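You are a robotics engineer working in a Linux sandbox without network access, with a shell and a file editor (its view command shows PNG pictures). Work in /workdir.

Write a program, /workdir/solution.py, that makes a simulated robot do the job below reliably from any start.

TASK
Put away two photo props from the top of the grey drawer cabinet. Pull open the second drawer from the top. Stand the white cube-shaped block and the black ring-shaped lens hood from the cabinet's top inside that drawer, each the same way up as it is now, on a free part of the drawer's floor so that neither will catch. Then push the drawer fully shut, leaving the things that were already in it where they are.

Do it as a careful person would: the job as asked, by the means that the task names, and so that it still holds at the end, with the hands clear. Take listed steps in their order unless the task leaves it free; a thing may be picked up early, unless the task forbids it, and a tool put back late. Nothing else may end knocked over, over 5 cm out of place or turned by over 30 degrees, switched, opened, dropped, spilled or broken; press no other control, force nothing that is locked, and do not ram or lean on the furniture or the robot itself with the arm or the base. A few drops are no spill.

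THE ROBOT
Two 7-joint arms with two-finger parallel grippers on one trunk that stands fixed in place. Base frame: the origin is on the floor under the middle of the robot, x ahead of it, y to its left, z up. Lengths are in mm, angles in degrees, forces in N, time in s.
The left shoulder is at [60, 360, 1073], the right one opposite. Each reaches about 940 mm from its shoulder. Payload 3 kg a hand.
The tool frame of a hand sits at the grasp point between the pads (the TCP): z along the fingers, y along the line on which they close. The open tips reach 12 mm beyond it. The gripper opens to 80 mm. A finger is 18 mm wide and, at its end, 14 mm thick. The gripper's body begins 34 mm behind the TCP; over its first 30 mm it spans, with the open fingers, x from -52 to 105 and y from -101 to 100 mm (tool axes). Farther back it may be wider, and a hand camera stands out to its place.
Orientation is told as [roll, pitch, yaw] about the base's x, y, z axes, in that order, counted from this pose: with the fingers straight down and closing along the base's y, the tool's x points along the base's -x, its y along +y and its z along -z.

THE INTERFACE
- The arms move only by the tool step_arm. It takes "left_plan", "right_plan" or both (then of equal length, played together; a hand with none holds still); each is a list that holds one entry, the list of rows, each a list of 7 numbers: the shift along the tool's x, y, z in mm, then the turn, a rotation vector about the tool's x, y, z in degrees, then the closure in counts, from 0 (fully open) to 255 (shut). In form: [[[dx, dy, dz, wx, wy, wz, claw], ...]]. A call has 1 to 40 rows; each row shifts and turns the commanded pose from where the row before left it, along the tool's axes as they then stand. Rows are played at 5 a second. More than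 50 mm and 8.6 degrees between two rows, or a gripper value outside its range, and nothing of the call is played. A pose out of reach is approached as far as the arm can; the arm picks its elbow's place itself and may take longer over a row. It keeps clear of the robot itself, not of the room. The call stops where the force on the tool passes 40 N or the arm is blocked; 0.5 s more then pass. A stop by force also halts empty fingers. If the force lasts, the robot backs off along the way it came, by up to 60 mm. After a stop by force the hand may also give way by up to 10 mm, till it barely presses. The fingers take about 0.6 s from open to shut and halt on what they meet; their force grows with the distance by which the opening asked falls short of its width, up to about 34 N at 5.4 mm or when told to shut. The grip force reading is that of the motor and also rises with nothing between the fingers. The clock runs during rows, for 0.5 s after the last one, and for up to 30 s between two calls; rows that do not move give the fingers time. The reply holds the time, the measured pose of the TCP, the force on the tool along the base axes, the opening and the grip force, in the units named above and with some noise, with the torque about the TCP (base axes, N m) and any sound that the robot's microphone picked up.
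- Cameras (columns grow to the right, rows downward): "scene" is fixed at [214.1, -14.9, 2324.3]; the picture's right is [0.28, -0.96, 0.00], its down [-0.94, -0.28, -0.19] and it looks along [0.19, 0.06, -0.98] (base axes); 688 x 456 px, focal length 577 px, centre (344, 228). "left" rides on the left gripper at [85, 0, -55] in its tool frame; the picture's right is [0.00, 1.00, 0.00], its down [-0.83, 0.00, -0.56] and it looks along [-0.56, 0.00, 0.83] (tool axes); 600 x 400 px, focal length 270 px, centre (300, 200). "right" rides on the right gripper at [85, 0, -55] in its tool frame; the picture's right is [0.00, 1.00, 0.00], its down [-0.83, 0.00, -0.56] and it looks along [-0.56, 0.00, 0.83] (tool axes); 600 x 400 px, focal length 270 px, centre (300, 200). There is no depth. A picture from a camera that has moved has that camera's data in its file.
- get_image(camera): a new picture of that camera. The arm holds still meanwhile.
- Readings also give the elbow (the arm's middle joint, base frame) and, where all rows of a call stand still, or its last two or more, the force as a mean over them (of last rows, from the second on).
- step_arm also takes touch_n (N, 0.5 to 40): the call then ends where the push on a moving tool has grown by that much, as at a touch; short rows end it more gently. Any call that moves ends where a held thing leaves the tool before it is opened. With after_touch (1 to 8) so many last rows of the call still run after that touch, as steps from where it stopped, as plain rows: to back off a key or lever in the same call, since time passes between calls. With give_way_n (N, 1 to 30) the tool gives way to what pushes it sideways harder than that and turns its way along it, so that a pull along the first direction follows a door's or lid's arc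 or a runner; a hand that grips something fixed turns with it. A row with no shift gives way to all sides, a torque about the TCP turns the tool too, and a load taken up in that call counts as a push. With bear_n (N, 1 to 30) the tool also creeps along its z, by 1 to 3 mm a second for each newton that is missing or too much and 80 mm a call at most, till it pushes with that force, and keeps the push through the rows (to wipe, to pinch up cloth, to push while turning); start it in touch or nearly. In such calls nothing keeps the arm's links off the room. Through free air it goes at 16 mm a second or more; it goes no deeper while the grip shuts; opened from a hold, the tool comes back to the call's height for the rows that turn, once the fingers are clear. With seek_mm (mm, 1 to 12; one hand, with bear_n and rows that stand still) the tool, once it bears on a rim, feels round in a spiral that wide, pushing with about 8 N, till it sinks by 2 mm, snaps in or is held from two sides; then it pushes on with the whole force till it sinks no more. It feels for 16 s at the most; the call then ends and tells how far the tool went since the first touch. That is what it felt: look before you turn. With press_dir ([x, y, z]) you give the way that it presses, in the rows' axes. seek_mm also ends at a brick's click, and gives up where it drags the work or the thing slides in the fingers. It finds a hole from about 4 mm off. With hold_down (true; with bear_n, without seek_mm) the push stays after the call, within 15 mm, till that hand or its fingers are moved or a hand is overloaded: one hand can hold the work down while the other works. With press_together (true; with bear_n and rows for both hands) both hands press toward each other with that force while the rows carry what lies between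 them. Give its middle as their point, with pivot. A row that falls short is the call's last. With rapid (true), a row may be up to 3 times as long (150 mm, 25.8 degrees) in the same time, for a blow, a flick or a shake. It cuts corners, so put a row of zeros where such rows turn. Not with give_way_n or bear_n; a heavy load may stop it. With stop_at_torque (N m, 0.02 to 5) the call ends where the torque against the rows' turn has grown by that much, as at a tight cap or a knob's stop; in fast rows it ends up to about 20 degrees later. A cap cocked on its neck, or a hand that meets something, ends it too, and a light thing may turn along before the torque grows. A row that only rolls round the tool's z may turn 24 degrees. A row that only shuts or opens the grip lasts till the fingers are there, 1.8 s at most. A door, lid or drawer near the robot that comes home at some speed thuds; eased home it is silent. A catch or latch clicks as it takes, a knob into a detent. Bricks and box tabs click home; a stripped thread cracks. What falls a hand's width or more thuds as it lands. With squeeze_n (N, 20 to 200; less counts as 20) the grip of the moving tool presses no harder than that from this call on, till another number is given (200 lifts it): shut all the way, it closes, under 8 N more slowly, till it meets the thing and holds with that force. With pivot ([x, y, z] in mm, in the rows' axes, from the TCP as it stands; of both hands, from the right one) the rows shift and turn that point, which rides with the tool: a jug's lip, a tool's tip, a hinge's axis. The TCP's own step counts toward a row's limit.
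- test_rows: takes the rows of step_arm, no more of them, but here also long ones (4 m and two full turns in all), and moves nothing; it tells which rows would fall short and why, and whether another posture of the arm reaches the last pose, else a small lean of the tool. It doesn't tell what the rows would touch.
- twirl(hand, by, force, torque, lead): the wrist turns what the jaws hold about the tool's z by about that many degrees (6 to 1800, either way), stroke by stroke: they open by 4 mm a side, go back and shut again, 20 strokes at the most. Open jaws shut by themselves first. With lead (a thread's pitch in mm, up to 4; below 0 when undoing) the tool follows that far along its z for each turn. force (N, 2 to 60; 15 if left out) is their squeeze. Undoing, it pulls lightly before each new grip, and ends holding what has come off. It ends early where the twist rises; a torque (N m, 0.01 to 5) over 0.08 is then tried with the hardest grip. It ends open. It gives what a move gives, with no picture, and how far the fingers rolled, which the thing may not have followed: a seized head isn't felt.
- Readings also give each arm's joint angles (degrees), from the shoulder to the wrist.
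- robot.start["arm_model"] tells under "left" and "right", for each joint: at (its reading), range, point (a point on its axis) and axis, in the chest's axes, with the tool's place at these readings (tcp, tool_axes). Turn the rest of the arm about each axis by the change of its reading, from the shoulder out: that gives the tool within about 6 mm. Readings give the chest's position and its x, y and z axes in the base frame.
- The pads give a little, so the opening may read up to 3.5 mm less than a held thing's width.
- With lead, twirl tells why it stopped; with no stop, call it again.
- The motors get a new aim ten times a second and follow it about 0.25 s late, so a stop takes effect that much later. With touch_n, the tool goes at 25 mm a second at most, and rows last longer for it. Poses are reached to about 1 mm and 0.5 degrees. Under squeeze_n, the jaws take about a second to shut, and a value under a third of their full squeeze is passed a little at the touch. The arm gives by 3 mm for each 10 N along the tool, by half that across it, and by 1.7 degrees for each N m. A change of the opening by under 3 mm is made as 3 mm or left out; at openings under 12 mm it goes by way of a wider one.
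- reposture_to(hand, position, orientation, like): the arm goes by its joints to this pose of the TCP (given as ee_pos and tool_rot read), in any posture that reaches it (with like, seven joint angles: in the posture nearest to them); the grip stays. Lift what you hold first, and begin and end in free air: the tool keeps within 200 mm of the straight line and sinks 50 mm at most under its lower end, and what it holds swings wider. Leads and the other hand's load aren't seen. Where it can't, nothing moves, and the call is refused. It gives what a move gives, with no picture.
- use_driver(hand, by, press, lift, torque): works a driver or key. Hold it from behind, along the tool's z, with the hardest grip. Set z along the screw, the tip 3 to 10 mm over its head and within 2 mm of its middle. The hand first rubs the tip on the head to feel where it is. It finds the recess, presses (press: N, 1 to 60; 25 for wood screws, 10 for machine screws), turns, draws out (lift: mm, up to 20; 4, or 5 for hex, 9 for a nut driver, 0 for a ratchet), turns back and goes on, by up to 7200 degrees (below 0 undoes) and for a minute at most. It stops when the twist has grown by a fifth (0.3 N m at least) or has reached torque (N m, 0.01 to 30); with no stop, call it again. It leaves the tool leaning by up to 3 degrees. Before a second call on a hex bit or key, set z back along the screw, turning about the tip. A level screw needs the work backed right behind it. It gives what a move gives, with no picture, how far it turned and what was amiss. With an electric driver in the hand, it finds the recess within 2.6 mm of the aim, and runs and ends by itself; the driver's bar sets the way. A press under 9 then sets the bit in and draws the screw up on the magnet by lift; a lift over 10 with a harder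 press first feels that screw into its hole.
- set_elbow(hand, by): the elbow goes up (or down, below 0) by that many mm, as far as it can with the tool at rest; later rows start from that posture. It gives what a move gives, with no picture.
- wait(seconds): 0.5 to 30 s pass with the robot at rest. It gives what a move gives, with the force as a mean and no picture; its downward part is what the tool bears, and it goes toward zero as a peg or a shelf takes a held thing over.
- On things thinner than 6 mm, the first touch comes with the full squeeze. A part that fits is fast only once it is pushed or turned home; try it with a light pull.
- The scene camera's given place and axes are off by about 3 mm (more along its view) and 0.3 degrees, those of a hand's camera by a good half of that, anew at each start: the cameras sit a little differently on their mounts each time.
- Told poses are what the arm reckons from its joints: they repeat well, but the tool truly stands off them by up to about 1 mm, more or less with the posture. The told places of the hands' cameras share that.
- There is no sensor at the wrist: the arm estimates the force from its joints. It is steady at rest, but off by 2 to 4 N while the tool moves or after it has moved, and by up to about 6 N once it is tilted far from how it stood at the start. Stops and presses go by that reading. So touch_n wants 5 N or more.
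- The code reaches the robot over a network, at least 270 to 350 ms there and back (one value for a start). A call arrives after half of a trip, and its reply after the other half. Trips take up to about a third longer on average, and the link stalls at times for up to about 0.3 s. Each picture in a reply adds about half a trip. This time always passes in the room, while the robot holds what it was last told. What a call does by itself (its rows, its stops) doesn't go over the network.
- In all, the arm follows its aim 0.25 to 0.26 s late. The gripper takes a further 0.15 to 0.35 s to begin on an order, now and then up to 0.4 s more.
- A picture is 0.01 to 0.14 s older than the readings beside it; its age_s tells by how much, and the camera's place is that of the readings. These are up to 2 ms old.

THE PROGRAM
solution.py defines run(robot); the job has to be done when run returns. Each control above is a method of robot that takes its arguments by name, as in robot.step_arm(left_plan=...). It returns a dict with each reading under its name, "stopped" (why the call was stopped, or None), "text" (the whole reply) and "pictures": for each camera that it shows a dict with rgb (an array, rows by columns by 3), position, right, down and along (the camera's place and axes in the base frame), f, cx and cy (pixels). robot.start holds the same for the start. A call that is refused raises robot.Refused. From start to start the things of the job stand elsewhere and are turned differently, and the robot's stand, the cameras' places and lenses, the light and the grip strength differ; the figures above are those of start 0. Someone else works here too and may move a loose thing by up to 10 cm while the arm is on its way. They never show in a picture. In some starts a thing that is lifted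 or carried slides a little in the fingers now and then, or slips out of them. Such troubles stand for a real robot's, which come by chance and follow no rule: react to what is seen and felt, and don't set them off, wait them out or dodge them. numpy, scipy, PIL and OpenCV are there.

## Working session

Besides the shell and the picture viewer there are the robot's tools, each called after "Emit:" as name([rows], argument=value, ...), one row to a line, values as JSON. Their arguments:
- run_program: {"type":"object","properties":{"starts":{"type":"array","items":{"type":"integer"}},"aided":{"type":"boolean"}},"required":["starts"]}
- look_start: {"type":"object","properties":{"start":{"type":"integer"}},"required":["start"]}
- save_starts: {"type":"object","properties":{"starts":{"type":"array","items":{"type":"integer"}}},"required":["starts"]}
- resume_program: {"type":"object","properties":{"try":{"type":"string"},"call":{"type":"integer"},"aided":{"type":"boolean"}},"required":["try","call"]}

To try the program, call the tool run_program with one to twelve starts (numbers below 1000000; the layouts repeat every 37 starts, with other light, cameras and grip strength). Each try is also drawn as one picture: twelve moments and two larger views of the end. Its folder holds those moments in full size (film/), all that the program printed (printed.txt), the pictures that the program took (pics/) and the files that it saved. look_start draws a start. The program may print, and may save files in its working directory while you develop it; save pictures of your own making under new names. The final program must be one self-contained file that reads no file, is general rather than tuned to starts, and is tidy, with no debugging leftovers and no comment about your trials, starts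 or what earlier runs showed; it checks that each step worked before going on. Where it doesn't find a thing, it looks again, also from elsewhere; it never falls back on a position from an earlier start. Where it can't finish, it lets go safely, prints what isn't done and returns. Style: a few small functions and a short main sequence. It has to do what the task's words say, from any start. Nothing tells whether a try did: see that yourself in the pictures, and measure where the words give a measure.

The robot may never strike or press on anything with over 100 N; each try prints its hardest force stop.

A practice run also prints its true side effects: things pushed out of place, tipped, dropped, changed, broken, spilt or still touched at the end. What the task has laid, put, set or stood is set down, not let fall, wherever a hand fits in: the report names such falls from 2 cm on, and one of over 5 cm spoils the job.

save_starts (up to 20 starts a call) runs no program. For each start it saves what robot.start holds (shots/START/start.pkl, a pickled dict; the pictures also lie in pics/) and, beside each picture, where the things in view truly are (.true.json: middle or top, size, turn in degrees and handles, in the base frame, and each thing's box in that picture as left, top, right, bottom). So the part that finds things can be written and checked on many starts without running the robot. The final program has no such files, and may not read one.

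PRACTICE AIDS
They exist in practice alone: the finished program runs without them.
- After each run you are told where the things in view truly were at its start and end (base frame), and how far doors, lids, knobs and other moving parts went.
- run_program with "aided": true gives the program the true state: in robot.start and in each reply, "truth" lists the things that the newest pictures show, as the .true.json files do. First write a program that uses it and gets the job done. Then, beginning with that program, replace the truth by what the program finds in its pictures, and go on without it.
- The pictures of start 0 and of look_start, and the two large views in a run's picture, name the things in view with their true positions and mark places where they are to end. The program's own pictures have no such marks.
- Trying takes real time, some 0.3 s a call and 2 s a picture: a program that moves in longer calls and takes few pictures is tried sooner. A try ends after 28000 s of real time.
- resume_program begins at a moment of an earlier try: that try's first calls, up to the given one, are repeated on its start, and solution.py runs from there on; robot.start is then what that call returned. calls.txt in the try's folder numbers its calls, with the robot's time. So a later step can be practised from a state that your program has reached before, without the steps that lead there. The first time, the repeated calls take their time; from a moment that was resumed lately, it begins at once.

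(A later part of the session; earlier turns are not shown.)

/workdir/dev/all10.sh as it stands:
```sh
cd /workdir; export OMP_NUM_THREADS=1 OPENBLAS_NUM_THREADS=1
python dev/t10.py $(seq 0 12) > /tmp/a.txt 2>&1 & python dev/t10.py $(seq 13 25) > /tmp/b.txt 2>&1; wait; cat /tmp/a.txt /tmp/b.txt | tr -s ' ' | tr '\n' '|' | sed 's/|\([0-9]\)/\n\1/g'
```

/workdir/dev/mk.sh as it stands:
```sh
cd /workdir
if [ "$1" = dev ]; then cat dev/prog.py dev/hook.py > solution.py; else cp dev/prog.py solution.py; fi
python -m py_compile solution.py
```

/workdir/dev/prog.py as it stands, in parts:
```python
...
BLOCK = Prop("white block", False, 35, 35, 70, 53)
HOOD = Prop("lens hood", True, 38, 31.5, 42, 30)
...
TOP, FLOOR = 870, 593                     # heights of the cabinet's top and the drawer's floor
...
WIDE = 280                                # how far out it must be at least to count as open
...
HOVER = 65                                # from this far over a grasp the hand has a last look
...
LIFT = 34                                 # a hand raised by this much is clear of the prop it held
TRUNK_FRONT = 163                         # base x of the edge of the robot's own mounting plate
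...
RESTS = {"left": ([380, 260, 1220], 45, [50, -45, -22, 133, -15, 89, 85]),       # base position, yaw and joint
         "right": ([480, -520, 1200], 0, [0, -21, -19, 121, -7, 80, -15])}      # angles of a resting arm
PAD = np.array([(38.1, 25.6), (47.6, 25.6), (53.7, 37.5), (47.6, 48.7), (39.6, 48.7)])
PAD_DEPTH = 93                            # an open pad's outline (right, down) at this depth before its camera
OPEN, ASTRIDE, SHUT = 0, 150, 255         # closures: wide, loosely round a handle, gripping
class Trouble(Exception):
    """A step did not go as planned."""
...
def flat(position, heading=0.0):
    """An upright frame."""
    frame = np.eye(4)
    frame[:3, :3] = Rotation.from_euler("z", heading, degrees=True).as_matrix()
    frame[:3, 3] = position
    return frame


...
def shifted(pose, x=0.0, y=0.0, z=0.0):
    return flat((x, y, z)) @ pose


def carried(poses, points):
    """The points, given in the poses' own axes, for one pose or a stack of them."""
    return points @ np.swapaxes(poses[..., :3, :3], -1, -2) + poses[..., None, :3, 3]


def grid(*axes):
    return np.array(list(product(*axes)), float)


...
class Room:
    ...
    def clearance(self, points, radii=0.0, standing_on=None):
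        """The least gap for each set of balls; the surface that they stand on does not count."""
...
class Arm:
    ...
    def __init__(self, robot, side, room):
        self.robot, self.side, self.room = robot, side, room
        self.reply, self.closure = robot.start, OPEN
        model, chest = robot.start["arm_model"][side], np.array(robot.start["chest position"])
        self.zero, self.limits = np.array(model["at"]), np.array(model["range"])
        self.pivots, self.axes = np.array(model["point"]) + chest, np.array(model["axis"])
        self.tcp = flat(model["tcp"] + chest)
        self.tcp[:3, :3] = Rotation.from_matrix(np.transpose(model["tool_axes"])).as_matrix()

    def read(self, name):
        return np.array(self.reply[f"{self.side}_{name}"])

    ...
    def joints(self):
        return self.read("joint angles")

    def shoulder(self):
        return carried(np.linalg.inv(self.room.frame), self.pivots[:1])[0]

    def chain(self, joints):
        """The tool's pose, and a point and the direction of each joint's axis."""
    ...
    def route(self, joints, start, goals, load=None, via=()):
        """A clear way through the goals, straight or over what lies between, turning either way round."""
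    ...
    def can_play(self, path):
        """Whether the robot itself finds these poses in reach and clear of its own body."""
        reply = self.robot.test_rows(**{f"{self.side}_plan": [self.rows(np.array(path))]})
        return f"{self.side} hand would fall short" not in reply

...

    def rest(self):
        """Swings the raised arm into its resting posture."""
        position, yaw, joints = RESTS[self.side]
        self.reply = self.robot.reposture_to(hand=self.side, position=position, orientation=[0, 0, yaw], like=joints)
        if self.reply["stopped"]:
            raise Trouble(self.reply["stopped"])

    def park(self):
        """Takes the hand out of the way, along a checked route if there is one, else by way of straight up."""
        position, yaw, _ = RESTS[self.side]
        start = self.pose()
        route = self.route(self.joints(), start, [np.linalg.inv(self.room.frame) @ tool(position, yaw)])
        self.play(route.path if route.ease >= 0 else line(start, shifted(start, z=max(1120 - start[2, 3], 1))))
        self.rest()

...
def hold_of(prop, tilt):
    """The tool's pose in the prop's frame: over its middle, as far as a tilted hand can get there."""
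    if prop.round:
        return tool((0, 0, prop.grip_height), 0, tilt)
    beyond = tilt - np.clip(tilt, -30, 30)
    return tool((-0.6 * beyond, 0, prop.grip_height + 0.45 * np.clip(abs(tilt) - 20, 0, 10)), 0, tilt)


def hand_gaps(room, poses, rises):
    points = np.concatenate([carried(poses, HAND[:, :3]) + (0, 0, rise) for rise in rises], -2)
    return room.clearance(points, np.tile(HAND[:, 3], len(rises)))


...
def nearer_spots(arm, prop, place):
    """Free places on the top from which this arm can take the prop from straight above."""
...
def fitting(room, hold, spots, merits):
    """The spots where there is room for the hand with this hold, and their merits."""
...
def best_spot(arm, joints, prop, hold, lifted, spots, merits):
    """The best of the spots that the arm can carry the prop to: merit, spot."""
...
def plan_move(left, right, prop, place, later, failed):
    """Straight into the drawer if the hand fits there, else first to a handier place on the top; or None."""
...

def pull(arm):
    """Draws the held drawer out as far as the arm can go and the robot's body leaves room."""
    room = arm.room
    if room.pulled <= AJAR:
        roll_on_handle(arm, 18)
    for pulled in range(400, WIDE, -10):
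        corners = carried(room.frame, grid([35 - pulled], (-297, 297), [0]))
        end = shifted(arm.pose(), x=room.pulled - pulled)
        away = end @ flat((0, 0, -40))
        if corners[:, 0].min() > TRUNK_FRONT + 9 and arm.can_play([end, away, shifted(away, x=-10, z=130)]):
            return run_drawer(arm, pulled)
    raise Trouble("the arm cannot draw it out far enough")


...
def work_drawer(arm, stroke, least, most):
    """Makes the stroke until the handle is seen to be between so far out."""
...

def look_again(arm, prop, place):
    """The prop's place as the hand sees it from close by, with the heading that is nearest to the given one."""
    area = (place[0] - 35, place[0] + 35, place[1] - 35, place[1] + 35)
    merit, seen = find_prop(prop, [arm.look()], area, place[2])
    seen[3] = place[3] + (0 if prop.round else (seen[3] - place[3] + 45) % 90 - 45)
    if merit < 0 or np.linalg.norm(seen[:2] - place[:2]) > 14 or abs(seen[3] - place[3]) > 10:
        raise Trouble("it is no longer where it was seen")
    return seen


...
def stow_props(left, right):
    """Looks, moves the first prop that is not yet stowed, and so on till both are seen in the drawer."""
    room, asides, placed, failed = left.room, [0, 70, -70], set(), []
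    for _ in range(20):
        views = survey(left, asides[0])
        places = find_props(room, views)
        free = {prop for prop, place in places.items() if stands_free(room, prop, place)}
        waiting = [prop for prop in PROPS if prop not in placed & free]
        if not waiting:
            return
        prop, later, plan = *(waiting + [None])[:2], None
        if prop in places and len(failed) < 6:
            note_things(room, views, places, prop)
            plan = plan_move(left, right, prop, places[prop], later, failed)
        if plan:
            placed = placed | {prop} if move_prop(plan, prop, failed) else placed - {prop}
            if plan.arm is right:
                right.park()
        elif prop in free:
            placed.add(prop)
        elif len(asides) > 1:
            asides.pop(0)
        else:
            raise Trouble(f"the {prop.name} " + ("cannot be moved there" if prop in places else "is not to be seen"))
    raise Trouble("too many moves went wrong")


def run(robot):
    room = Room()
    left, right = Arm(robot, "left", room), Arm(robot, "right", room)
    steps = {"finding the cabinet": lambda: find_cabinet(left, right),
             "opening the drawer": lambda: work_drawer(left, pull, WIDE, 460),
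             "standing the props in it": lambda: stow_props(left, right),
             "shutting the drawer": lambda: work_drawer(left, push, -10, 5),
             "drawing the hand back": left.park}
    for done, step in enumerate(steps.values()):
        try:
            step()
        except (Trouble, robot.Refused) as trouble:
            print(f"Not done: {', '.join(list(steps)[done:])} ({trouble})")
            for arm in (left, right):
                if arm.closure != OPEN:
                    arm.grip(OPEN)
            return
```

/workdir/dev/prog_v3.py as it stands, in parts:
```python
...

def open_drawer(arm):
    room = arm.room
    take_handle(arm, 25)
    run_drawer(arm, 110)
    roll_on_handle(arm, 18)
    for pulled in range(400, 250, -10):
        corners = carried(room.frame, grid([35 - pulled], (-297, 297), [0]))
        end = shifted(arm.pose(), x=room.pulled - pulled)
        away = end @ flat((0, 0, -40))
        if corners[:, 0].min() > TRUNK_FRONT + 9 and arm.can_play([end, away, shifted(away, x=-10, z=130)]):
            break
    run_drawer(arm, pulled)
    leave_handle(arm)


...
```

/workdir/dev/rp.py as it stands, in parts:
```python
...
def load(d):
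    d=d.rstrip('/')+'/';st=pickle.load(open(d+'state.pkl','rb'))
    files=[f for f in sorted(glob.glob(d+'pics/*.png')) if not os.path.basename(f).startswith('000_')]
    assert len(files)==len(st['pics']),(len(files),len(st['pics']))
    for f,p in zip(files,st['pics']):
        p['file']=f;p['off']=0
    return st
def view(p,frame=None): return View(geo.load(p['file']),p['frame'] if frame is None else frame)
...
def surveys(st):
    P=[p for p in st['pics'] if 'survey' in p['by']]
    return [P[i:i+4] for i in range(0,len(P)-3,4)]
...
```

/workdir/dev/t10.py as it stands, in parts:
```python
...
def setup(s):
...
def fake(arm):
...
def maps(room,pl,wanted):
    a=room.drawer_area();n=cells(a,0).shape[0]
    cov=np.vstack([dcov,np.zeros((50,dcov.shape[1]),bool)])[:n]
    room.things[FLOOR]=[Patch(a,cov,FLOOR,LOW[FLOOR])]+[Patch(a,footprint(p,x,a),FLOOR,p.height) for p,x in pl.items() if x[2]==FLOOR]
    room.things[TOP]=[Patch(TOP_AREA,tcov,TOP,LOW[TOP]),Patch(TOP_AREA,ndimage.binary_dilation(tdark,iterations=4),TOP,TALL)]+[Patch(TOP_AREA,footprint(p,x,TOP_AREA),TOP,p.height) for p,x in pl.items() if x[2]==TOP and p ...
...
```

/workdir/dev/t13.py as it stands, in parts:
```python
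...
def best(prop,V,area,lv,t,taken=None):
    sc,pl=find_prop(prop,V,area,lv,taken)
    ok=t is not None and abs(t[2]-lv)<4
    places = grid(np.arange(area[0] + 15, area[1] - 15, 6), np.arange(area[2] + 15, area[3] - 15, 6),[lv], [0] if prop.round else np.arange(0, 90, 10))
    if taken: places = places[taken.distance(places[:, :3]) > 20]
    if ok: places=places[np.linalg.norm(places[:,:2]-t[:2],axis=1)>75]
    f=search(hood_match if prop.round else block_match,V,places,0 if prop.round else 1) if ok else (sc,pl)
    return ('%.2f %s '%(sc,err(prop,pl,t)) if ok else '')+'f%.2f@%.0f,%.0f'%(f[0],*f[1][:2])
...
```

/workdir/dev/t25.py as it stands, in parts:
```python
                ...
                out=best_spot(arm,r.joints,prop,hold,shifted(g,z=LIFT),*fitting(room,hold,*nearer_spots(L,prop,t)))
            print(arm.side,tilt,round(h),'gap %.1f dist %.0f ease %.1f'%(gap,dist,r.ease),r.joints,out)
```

View /tmp/m.png

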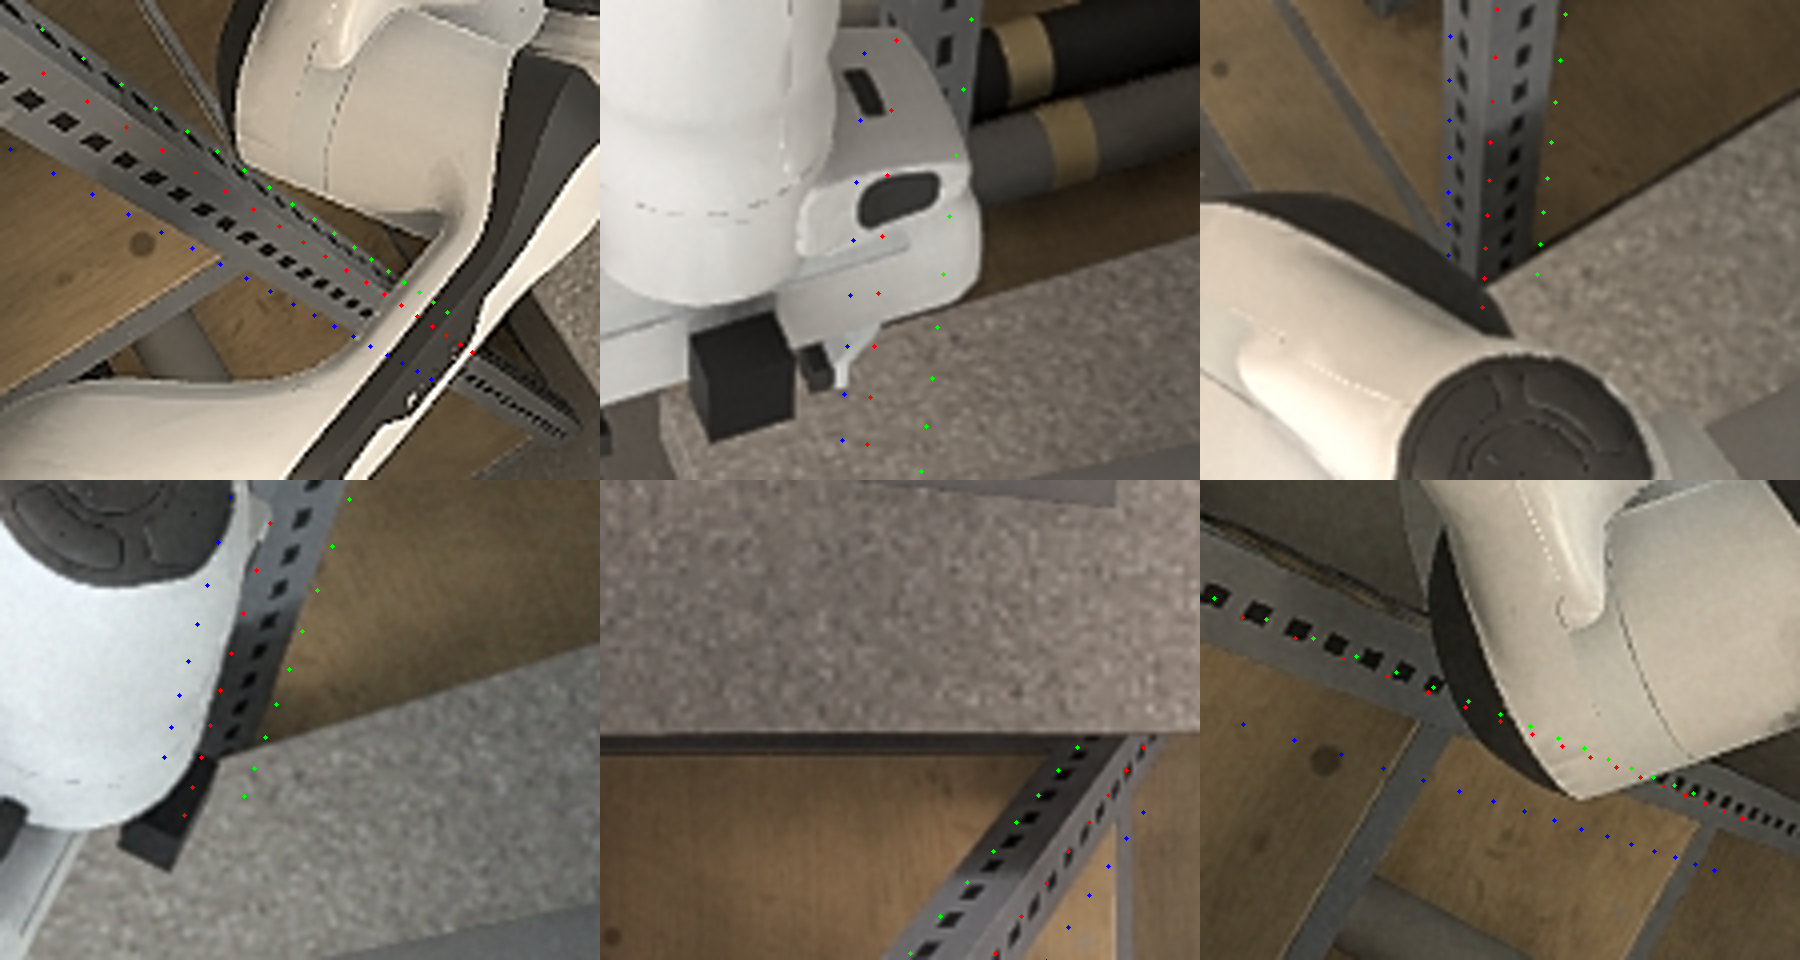

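```bash
cd /workdir && cat dev/rp.py | head -40; cat > dev/t32.py <<'E'
import sys;sys.path.insert(0,'dev')
from rp import *
import geo
out=[]
for d in sorted(glob.glob('runs/022_start*'))[:7]+['runs/025_start35']:
    st=load(d);P=surveys(st)[0][3]
    V=view(P)
    def pr(X):
        r=(np.array(X,float)-V.eye)@V.matrix;return r[:2]/r[2]
    c=pr((180,400,1050));k=4;x0,y0=int(np.clip(c[0]-56,0,600-112)),int(np.clip(c[1]-56,0,400-112))
    g=np.nan_to_num(np.exp(V.image)-8)
    im=cv2.cvtColor(cv2.resize(np.uint8(np.clip(g*1.5,0,255))[y0:y0+112,x0:x0+112],None,fx=k,fy=k,interpolation=cv2.INTER_CUBIC),cv2.COLOR_GRAY2BGR)
    for xy,col in(((180,400),(0,0,255)),((220,400),(0,255,0)),((180,440),(255,0,0))):
        for z in range(500,1300,25): cv2.circle(im,tuple(np.int32((pr((*xy,z))-(x0,y0))*k).tolist()),2,col,-1)
    cv2.putText(im,d[-8:],(5,15),0,.5,(0,255,255));out.append(im)
cv2.imwrite('/tmp/m.png',np.vstack([np.hstack(out[:4]),np.hstack(out[4:])]))
E
python dev/t32.py
```

```text
import sys,time,json,pickle,glob,os;sys.path.insert(0,'/workdir/dev')
from prog import *
import geo,prog
np.set_printoptions(precision=1,suppress=True,linewidth=200)
def load(d):
    d=d.rstrip('/')+'/';st=pickle.load(open(d+'state.pkl','rb'))
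    files=[f for f in sorted(glob.glob(d+'pics/*.png')) if not os.path.basename(f).startswith('000_')]
    assert len(files)==len(st['pics']),(len(files),len(st['pics']))
    for f,p in zip(files,st['pics']):
        p['file']=f;p['off']=0
    return st
def view(p,frame=None): return View(geo.load(p['file']),p['frame'] if frame is None else frame)
def truth(p,key='all'):
    out={};inv=np.linalg.inv(p['frame']);yaw=np.degrees(np.arctan2(p['frame'][1,0],p['frame'][0,0]))
    for prop,name in((BLOCK,'square display block'),(HOOD,'fifty-five millimetre lens hood')):
        t=p['all'].get(name)
        if t: out[prop]=np.r_[carried(inv,np.array([t['centre']],float))[0]-(0,0,prop.height/2),0 if prop.round else (t['yaw']-yaw)%90]
    return out
def surveys(st):
    P=[p for p in st['pics'] if 'survey' in p['by']]
    return [P[i:i+4] for i in range(0,len(P)-3,4)]
def rebuild(st):
    room=Room()
    for P in surveys(st):
        room.frame=P[0]['frame'];room.pulled=P[0]['pulled']
        V=[view(p) for p in P];views={FLOOR:V[:2],TOP:V[2:]}
        places=find_props(room,views)
        waiting=[p for p in PROPS if p not in places or not stands_free(room,p,places[p])]
        note_things(room,views,places,waiting[0] if waiting else None)
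        yield room,views,places,waiting,P
def picture(room,views):
    ims=[]
    for lv,area in((FLOOR,room.drawer_area()),(TOP,TOP_AREA)):
        for v in views[lv]:
            im=cv2.cvtColor(np.nan_to_num(np.exp(v.at(cells(area,lv)))-8).clip(0,255).astype(np.uint8),cv2.COLOR_GRAY2BGR)
            for p in room.things[lv]:
                m=p.map==0;e=m&~ndimage.binary_erosion(m)
                im[e]=(0,0,255) if p.top-lv==TALL else (0,255,255) if p.top-lv==LOW[lv] else (0,255,0)
            ims.append(np.pad(im,((0,230-im.shape[0]),(0,2),(0,0))))
    return np.hstack(ims)
```

View /tmp/m.png

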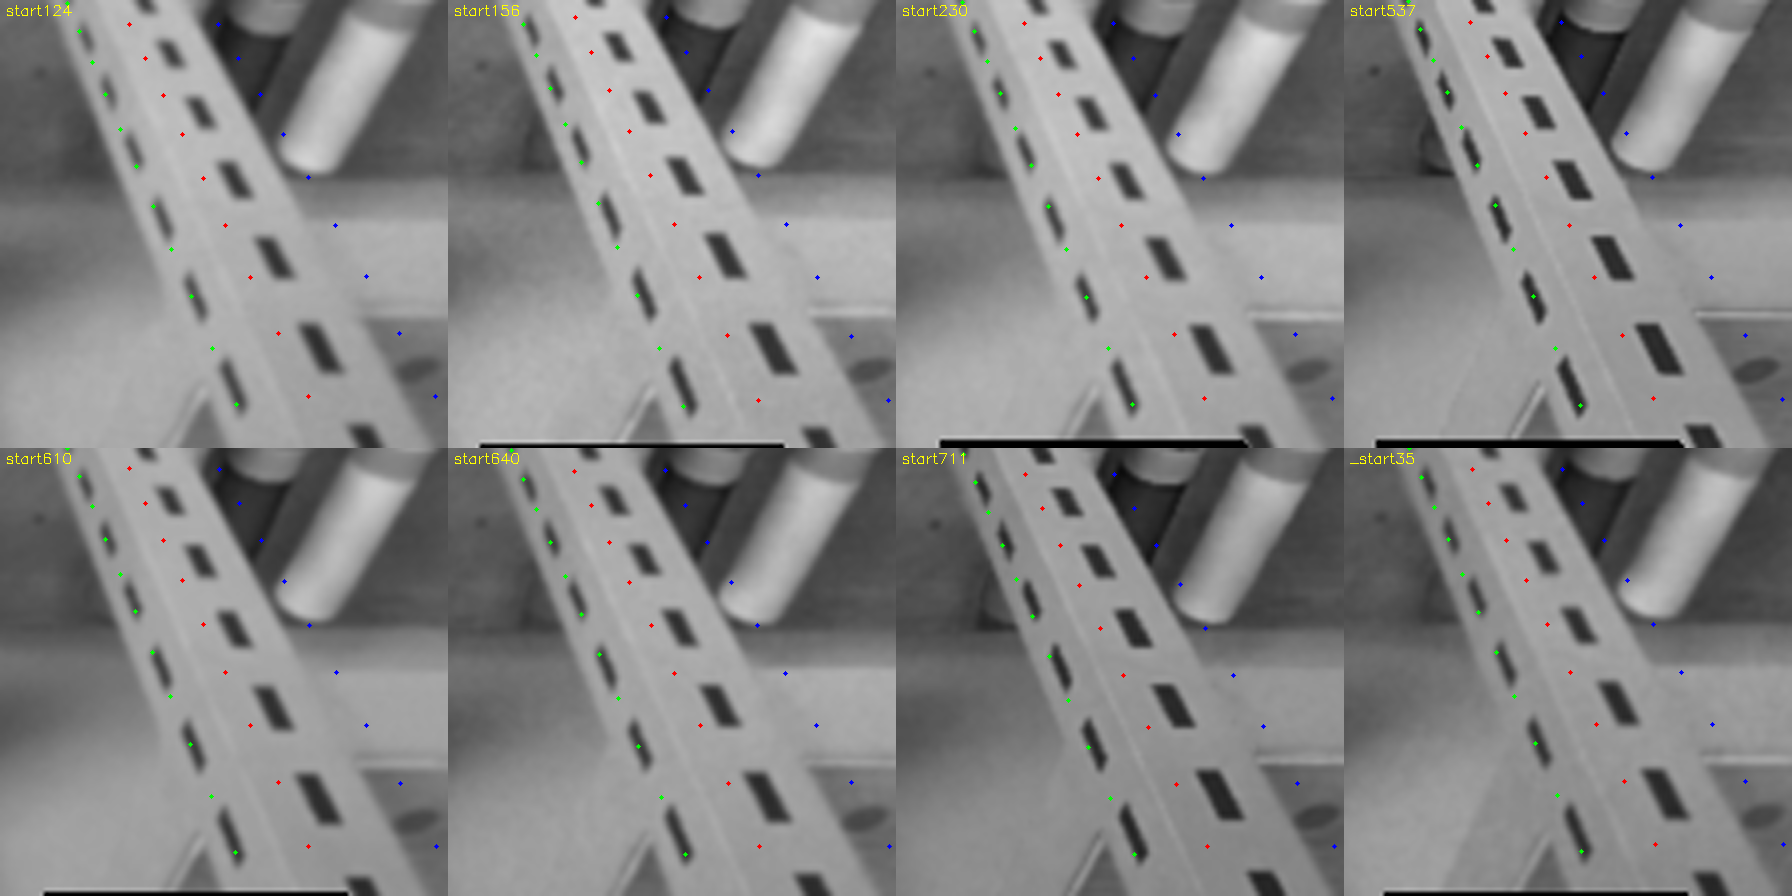

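```bash
cd /workdir && cat > dev/t33.py <<'E'
import sys;sys.path.insert(0,'dev')
from t10 import *
room,L,R,pl,H=setup(35);fake(L);fake(R);R.rest();room.pulled=350
pl[BLOCK]=np.array([-53.4,72,593,20.]);prop=HOOD;place=pl[HOOD];maps(room,pl,HOOD)
arm=L;rng=np.random.default_rng(0)
def links(j):
    pose,pivots,axes=arm.chain(j)
    bend = pivots[4] + axes[4] * (axes[4] @ (pivots[3] - pivots[4]))
    forearm = np.linspace(0.5 * (bend + pivots[3]), pivots[4], 8)
    return np.vstack([forearm, np.linspace(bend, pivots[4], 8)[1:], forearm[5:] - 65 * axes[5],pivots[2], pivots[3] + 55 * axes[3], pivots[3] - 55 * axes[3]])
def ik(j,goal):
    for _ in range(60):
        pose,pivots,axes=arm.chain(j)
        e=np.r_[(goal[:3,3]-pose[:3,3])/300,cv2.Rodrigues(goal[:3,:3]@pose[:3,:3].T)[0].ravel()]
        if np.linalg.norm(e)<.004: return j
        J=np.vstack([np.cross(axes,pose[:3,3]-pivots).T/300,axes.T])
        j=j+np.degrees(J.T@np.linalg.solve(J@J.T+np.eye(6)/200,e))
for tilt in (-38,-46,-54,-62):
    hold=hold_of(prop,tilt)
    for h in (105,120,135,150,165,180):
        g=flat(place[:3],h)@hold;best=[]
        for k in range(40):
            j=ik(np.array([rng.uniform(-30,10),80,rng.uniform(0,160),50,rng.uniform(-160,160),30,rng.uniform(-200,110)]),g)
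            if j is None: continue
            j[6]=(j[6]+225)%360-225
            m=np.r_[j-arm.limits[:,0],arm.limits[:,1]-j].min()
            if m<3 or j[3]<28: continue
            P=links(j);d=np.hypot(np.maximum(180-P[:,0],0),np.maximum(390-P[:,1],0)).min()-62
            best.append((d,j,room.clearance(P,62),P[:,2].min()))
        best.sort(key=lambda b:-b[0])
        if best: print(tilt,h,'gap',hand_gaps(room,g[None],(0,30,HOVER))[0].round(),'post %.0f'%best[0][0],best[0][1],'model %.0f minz %.0f'%best[0][2:],len(best))
E
python dev/t33.py
```

```text
-38 120 gap 16.0 post 11 [  10.8   74.9  -15.1   37.6   31.8   32.7 -204.8] model -30 minz 1014 14
-38 135 gap 16.0 post 29 [  15.2   75.7  -24.    38.7   25.8   30.8 -181.1] model -13 minz 1009 13
-38 150 gap 16.0 post 23 [  12.6   78.7  -19.1   30.6    1.8   36.9 -151.5] model -19 minz 996 1
-46 105 gap 7.0 post -62 [ -18.6   86.9   62.5   39.9  -48.8   31.1 -203.9] model -62 minz 986 7
-46 120 gap 14.0 post -15 [   2.7   70.     5.5   49.7   14.2   15.7 -204.6] model -58 minz 986 10
-46 135 gap 16.0 post 26 [  13.6   71.1  -15.2   50.    15.8   14.6 -179.1] model -16 minz 980 14
-46 150 gap 16.0 post 76 [  29.7   86.7  -62.4   41.9   56.4   29.1 -166.3] model 35 minz 971 15
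-54 105 gap 0.0 post -9 [  4.6  71.4   1.2  44.9  57.8  23.  108.1] model -52 minz 1000 5
-54 120 gap 10.0 post -61 [  -8.2   73.6   24.1   52.5  -18.4    4.5 -189.4] model -62 minz 951 12
-54 135 gap 15.0 post 68 [  25.    79.4  -38.1   46.4   62.4   11.1 -202.5] model 24 minz 956 15
-54 150 gap 15.0 post 89 [  33.9   92.2  -71.2   45.6   68.5   21.5 -168.4] model 9 minz 941 14
-54 165 gap 15.0 post 66 [  25.4   80.5  -45.3   42.3   -0.2   26.8 -119.5] model 9 minz 941 15
-62 105 gap -9.0 post -16 [ 2.3 71.3  7.3 45.6 73.  19.4 89.2] model -59 minz 998 8
-62 120 gap 6.0 post 15 [  6.3  73.8   7.6  43.8  67.    2.7 103.5] model -28 minz 979 20
-62 135 gap 6.0 post 47 [  16.5   77.1  -16.4   47.8   39.1   -5.2 -199. ] model -8 minz 924 8
-62 150 gap 6.0 post 86 [  33.9   94.3  -70.3   46.4   64.    11.3 -163.4] model -26 minz 906 17
-62 165 gap 6.0 post 48 [ 19.9  75.4 -30.2  44.2 -42.3  24.9 -93.4] model 3 minz 935 13
```

```bash
cd /workdir && cat > dev/t31.py <<'E'
import sys;sys.path.insert(0,'dev')
from t10 import *
room,L,R,pl,H=setup(35);fake(L);fake(R);R.rest();room.pulled=350
pl[BLOCK]=np.array([-53.4,72,593,20.]);prop=HOOD;place=pl[HOOD];maps(room,pl,HOOD)
arm=L
for pos,yaw,like in (((560,100,1200),45,(70,10,-45,100,10,80,75)),((560,100,1200),-165,(70,10,-45,100,10,80,-135)),((560,100,1200),-165,(100,10,-75,100,10,80,-135)),((620,100,1200),-165,(80,25,-60,90,20,80,-145)),((620,100,1200),-165,(60,20,-40,90,20,80,-145)),((620,100,1200),45,(80,25,-60,90,20,80,65))):
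  L.robot.reposture_to('left',pos,(0,0,yaw),like);print(pos,L.joints(),L.pose()[:3,3],L.chain(L.joints())[1][3])
  for tilt in (-38,-46,-54):
    hold=hold_of(prop,tilt)
    for h in np.arange(0,360,15):
        g=flat(place[:3],h)@hold
        gap=hand_gaps(room,g[None],(0,30,HOVER))[0];dist=np.linalg.norm(carried(g,np.array([[0,0,-207]]))-arm.shoulder())
        if dist<815 and gap>4:
            r=arm.route(arm.joints(),arm.pose(),[shifted(g,z=HOVER),g])
            out=''
            if r.ease>=0:
                t=np.r_[place[:3],h]
                out=best_spot(arm,r.joints,prop,hold,shifted(g,z=LIFT),*fitting(room,hold,*nearer_spots(L,prop,t)))
            if r.ease>=0: print('  ',tilt,round(h),'gap %.1f dist %.0f ease %.1f'%(gap,dist,r.ease),r.joints,out)
E
python dev/t31.py
```

```text
(560, 100, 1200) [ 72.6   0.2 -45.2  99.3   0.1  80.5  72.4] [   9.2  174.7 1200. ] [-136.1  632.5 1388.8]
(560, 100, 1200) [  72.6    0.2  -45.2   99.3    0.1   80.5 -137.6] [   9.2  174.7 1200. ] [-136.1  632.5 1388.8]
   -46 150 gap 15.6 dist 771 ease 11.4 [  23.    77.4  -37.8   45.    21.7   22.5 -155.6] (np.float64(62.52527906934923), array([230.,  55., 870., 180.]))
   -54 165 gap 15.4 dist 780 ease 1.8 [  26.9   83.1  -51.3   41.1    9.    27.5 -123. ] (np.float64(63.04832112174262), array([305., 105., 870., 195.]))
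(560, 100, 1200) [ 104.6    0.7  -77.6   99.3    0.7   80.6 -138.1] [   9.2  174.6 1200. ] [-138.7  631.5 1388.8]
   -46 135 gap 15.6 dist 761 ease 10.3 [  22.3   76.5  -34.7   46.1   46.9   19.9 -192. ] (np.float64(52.053995830610035), array([305., 105., 870., 195.]))
   -46 150 gap 15.6 dist 771 ease 10.6 [  26.3   80.9  -47.6   43.6   36.5   24.8 -160.9] (np.float64(62.7839858311405), array([305., 105., 870., 180.]))
   -54 135 gap 15.4 dist 744 ease 5.3 [  21.1   76.1  -27.8   48.5   46.9    7.3 -197. ] (np.float64(44.11062303074077), array([305., 105., 870., 195.]))
(620, 100, 1200) [  77.3   19.2  -63.2   85.9   17.1   85.3 -150.9] [  51.6  133.3 1199.8] [-172.8  555.1 1359.2]
   -46 135 gap 15.6 dist 761 ease 9.1 [  22.    76.2  -33.8   46.2   45.6   19.6 -191.6] (np.float64(52.49113967667812), array([305., 105., 870., 195.]))
   -46 150 gap 15.6 dist 771 ease 10.7 [  26.1   80.7  -47.    43.7   35.6   24.6 -160.6] (np.float64(63.19661474691149), array([305., 105., 870., 180.]))
   -54 135 gap 15.4 dist 744 ease 5.2 [  21.    76.   -27.5   48.6   46.4    7.2 -196.8] (np.float64(44.212395569075866), array([305., 105., 870., 195.]))
(620, 100, 1200) [  62.2   13.5  -43.    86.1    9.2   84.  -145.9] [  51.9  133.1 1199.9] [-146.   568.7 1366.1]
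   -46 150 gap 15.6 dist 771 ease 11.0 [  22.9   77.2  -37.5   45.1   21.2   22.5 -155.4] (np.float64(62.52527906934923), array([230.,  55., 870., 180.]))
   -54 165 gap 15.4 dist 780 ease 1.7 [  27.    83.3  -51.8   41.1    9.9   27.6 -123.3] (np.float64(62.50547444205512), array([305., 105., 870., 195.]))
(620, 100, 1200) [ 77.3  19.2 -63.2  85.9  17.1  85.3  59.1] [  51.6  133.3 1199.8] [-172.8  555.1 1359.2]
   -54 165 gap 15.4 dist 780 ease 4.7 [  20.3   77.5  -32.6   40.6  -19.    28.3 -112.5] (np.float64(65.08097493033637), array([305., 105., 870., 195.]))
```

```bash
cd /workdir && python - <<'E'
s=open('dev/prog.py').read()
def rep(a,b):
    global s
    assert s.count(a)==1,(s.count(a),a)
    s=s.replace(a,b)
rep('''# angles of a resting arm
''','''# angles of a resting arm
FAR_REACH = ([560, 100, 1200], -165, [90, 0, -62, 100, 0, 80, -137])    # left hand turned, elbow off the shelves
''')
rep("self.reply, self.closure = robot.start, OPEN","self.reply, self.closure, self.posture = robot.start, OPEN, RESTS[side]")
rep('''    def rest(self):
        """Swings the raised arm into its resting posture."""
        position, yaw, joints = RESTS[self.side]
''','''    def rest(self, posture=None):
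        """Swings the raised arm into its resting posture, or into the given one."""
        position, yaw, joints = self.posture = posture or RESTS[self.side]
''')
rep('''        """Takes the hand out of the way, along a checked route if there is one, else by way of straight up."""
        position, yaw, _ = RESTS[self.side]
''','''        """Comes to rest by way of where it set out, along a checked route if there is one, else straight up."""
        position, yaw, _ = self.posture
''')
rep('''def pull(arm):
    """Draws the held drawer out as far as the arm can go and the robot's body leaves room."""''','''def free_travel(room):
    """How far the drawer can come out before its front would meet the robot's own plate."""
    return max((pulled for pulled in range(0, 401, 10)
                if carried(room.frame, grid([35 - pulled], (-297, 297), [0]))[:, 0].min() > TRUNK_FRONT + 9), default=0)


def pull(arm):
    """Draws the held drawer out as far as the arm can go and the robot's body leaves room."""''')
rep('''    for pulled in range(400, WIDE, -10):
        corners = carried(room.frame, grid([35 - pulled], (-297, 297), [0]))
''','''    for pulled in range(free_travel(room), WIDE, -10):
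''')
rep("if corners[:, 0].min() > TRUNK_FRONT + 9 and arm.can_play(","if arm.can_play(")
rep('''def look_again(arm, prop, place):''','''def open_drawer(arm):
    if free_travel(arm.room) <= WIDE:
        raise Trouble("the robot's own mounting plate stands in the drawer's way")
    work_drawer(arm, pull, WIDE, 460)


def look_again(arm, prop, place):''')
rep('''lambda: work_drawer(left, pull, WIDE, 460),''','''lambda: open_drawer(left),''')
rep('''            plan = plan_move(left, right, prop, places[prop], later, failed)
''','''            plan = plan_move(left, right, prop, places[prop], later, failed)
            if not plan and places[prop][2] == TOP:
                left.rest(FAR_REACH)
                plan = plan_move(left, right, prop, places[prop], later, failed)
''')
open('dev/prog.py','w').write(s)
s=open('dev/t10.py').read()
rep('''            if plan is None: print('   FAIL\'''','''            if plan is None: L.rest(FAR_REACH);print('   FAR');plan=plan_move(L,R,prop,pl[prop],other,[])
            if plan is None: print('   FAIL\'''')
open('dev/t10.py','w').write(s)
E
awk 'length>120' dev/prog.py; python dev/t10.py 35; sh dev/mk.sh dev
```

```text
35 [677.0, -30.0] 400
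    white l m 150 tilt 10 [186.7 -17.  291. ] [-73.  92. 593.  20.] gaps 39 29 16 cpu 3.8
ease 24 J3 -42
   FAR
    lens  l m 66 tilt -46 [421.4  14.1 150. ] [230.  55. 870. 180.] gaps 16 118 16 cpu 2.9
ease 12 J3 -71
    lens  l m 141 tilt 0 [230.  55.  45.] [-181.   42.  593.  -20.] gaps 17 24 12 cpu 6.1
ease 24 J3 -15
```

Emit:
run_program(starts=[35,72,69], aided=true)

```text
start 35: the program ran to its end; ended at 309 s after 125 calls; force stops 0; side effects: none; picture: runs/027_start35/film.png
truly, at the start (base frame, mm): second gear cabinet drawer middle [841.0, 134.0, 609.0], slid to 0.0 (shut 0.0, open 445.0); square display block middle [821.0, 90.0, 905.0], turned -114.0 degrees; fifty-five millimetre lens hood middle [965.0, 278.0, 891.0], turned 4.0 degrees; grey card middle [732.0, 194.0, 871.0], turned -51.0 degrees; pen middle [846.0, 423.0, 945.0], turned 46.0 degrees; pencil middle [875.0, 411.0, 959.0], turned 105.0 degrees; pen middle [839.0, 448.0, 945.0], turned -16.0 degrees; pencil middle [858.0, 473.0, 959.0], turned -74.0 degrees; pen middle [894.0, 434.0, 945.0], turned 163.0 degrees; marker pen middle [880.0, 452.0, 941.0], turned -28.0 degrees; pen pot middle [867.0, 442.0, 919.0], turned -135.0 degrees; boxed flash middle [484.0, 598.0, 1177.0], turned -42.0 degrees; top gear cabinet drawer middle [841.0, 134.0, 744.0], slid to 0.0 (shut 0.0, open 445.0); short spare divider middle [907.0, -8.0, 887.0], turned 52.0 degrees
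truly, at the end (base frame, mm): second gear cabinet drawer middle [841.0, 134.0, 609.0], slid to 0.0 (shut 0.0, open 445.0); boxed flash middle [484.0, 598.0, 1177.0], turned -42.0 degrees
truly, parts that move: second gear cabinet drawer slides from 0 (shut) to 445 (open) mm: 0 at the start, 0 to 348.6 on the way, 0 at the end; top gear cabinet drawer slides from 0 (shut) to 445 (open) mm: 0 at the start, 0 to 0 on the way, 0 at the end; third gear cabinet drawer slides from 0 (shut) to 445 (open) mm: 0 at the start, 0 to 0 on the way, 0 at the end; bottom gear cabinet drawer slides from 0 (shut) to 445 (open) mm: 0 at the start, 0 to 0 on the way, 0 at the end

start 72: the program ran to its end; ended at 356 s after 146 calls; force stops 0; side effects: none; picture: runs/027_start72/film.png
truly, at the start (base frame, mm): second gear cabinet drawer middle [841.0, 134.0, 609.0], slid to 0.0 (shut 0.0, open 445.0); square display block middle [821.0, 90.0, 905.0], turned -114.0 degrees; fifty-five millimetre lens hood middle [965.0, 278.0, 891.0], turned 4.0 degrees; grey card middle [732.0, 195.0, 871.0], turned -51.0 degrees; boxed flash middle [484.0, 598.0, 1177.0], turned -42.0 degrees; pen middle [846.0, 423.0, 945.0], turned 46.0 degrees; pencil middle [875.0, 411.0, 959.0], turned 105.0 degrees; pen middle [839.0, 448.0, 945.0], turned -16.0 degrees; pencil middle [858.0, 473.0, 959.0], turned -74.0 degrees
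truly, at the end (base frame, mm): second gear cabinet drawer middle [841.0, 134.0, 609.0], slid to 0.0 (shut 0.0, open 445.0); boxed flash middle [484.0, 598.0, 1177.0], turned -42.0 degrees
truly, parts that move: second gear cabinet drawer slides from 0 (shut) to 445 (open) mm: 0 at the start, 0 to 350.5 on the way, 0 at the end; top gear cabinet drawer slides from 0 (shut) to 445 (open) mm: 0 at the start, 0 to 0 on the way, 0 at the end; third gear cabinet drawer slides from 0 (shut) to 445 (open) mm: 0 at the start, 0 to 0 on the way, 0 at the end; bottom gear cabinet drawer slides from 0 (shut) to 445 (open) mm: 0 at the start, 0 to 0 on the way, 0 at the end
lens hood: it slipped out of the fingers

start 69: the program ran to its end; ended at 14 s after 6 calls; force stops 0; side effects: none; picture: runs/027_start69/film.png
truly, at the start (base frame, mm): second gear cabinet drawer middle [450.0, 739.0, 609.0], slid to 0.0 (shut 0.0, open 445.0); square display block middle [487.0, 552.0, 905.0], turned 151.0 degrees; fifty-five millimetre lens hood middle [484.0, 919.0, 891.0], turned 84.0 degrees; grey card middle [330.0, 705.0, 871.0], turned -6.0 degrees; short spare divider middle [597.0, 685.0, 887.0], turned 97.0 degrees
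truly, at the end (base frame, mm): second gear cabinet drawer middle [450.0, 739.0, 609.0], slid to 0.0 (shut 0.0, open 445.0); square display block middle [487.0, 552.0, 905.0], turned 151.0 degrees; fifty-five millimetre lens hood middle [484.0, 919.0, 891.0], turned 84.0 degrees; short spare divider middle [597.0, 685.0, 887.0], turned 97.0 degrees; grey card middle [330.0, 705.0, 871.0], turned -6.0 degrees; top gear cabinet drawer middle [450.0, 739.0, 744.0], slid to 0.0 (shut 0.0, open 445.0)
truly, parts that move: second gear cabinet drawer slides from 0 (shut) to 445 (open) mm: 0 at the start, 0 to 0 on the way, 0 at the end; top gear cabinet drawer slides from 0 (shut) to 445 (open) mm: 0 at the start, 0 to 0 on the way, 0 at the end
Not done: opening the drawer, standing the props in it, shutting the drawer, drawing the hand back (the robot's own mounting plate stands in the drawer's way)
```

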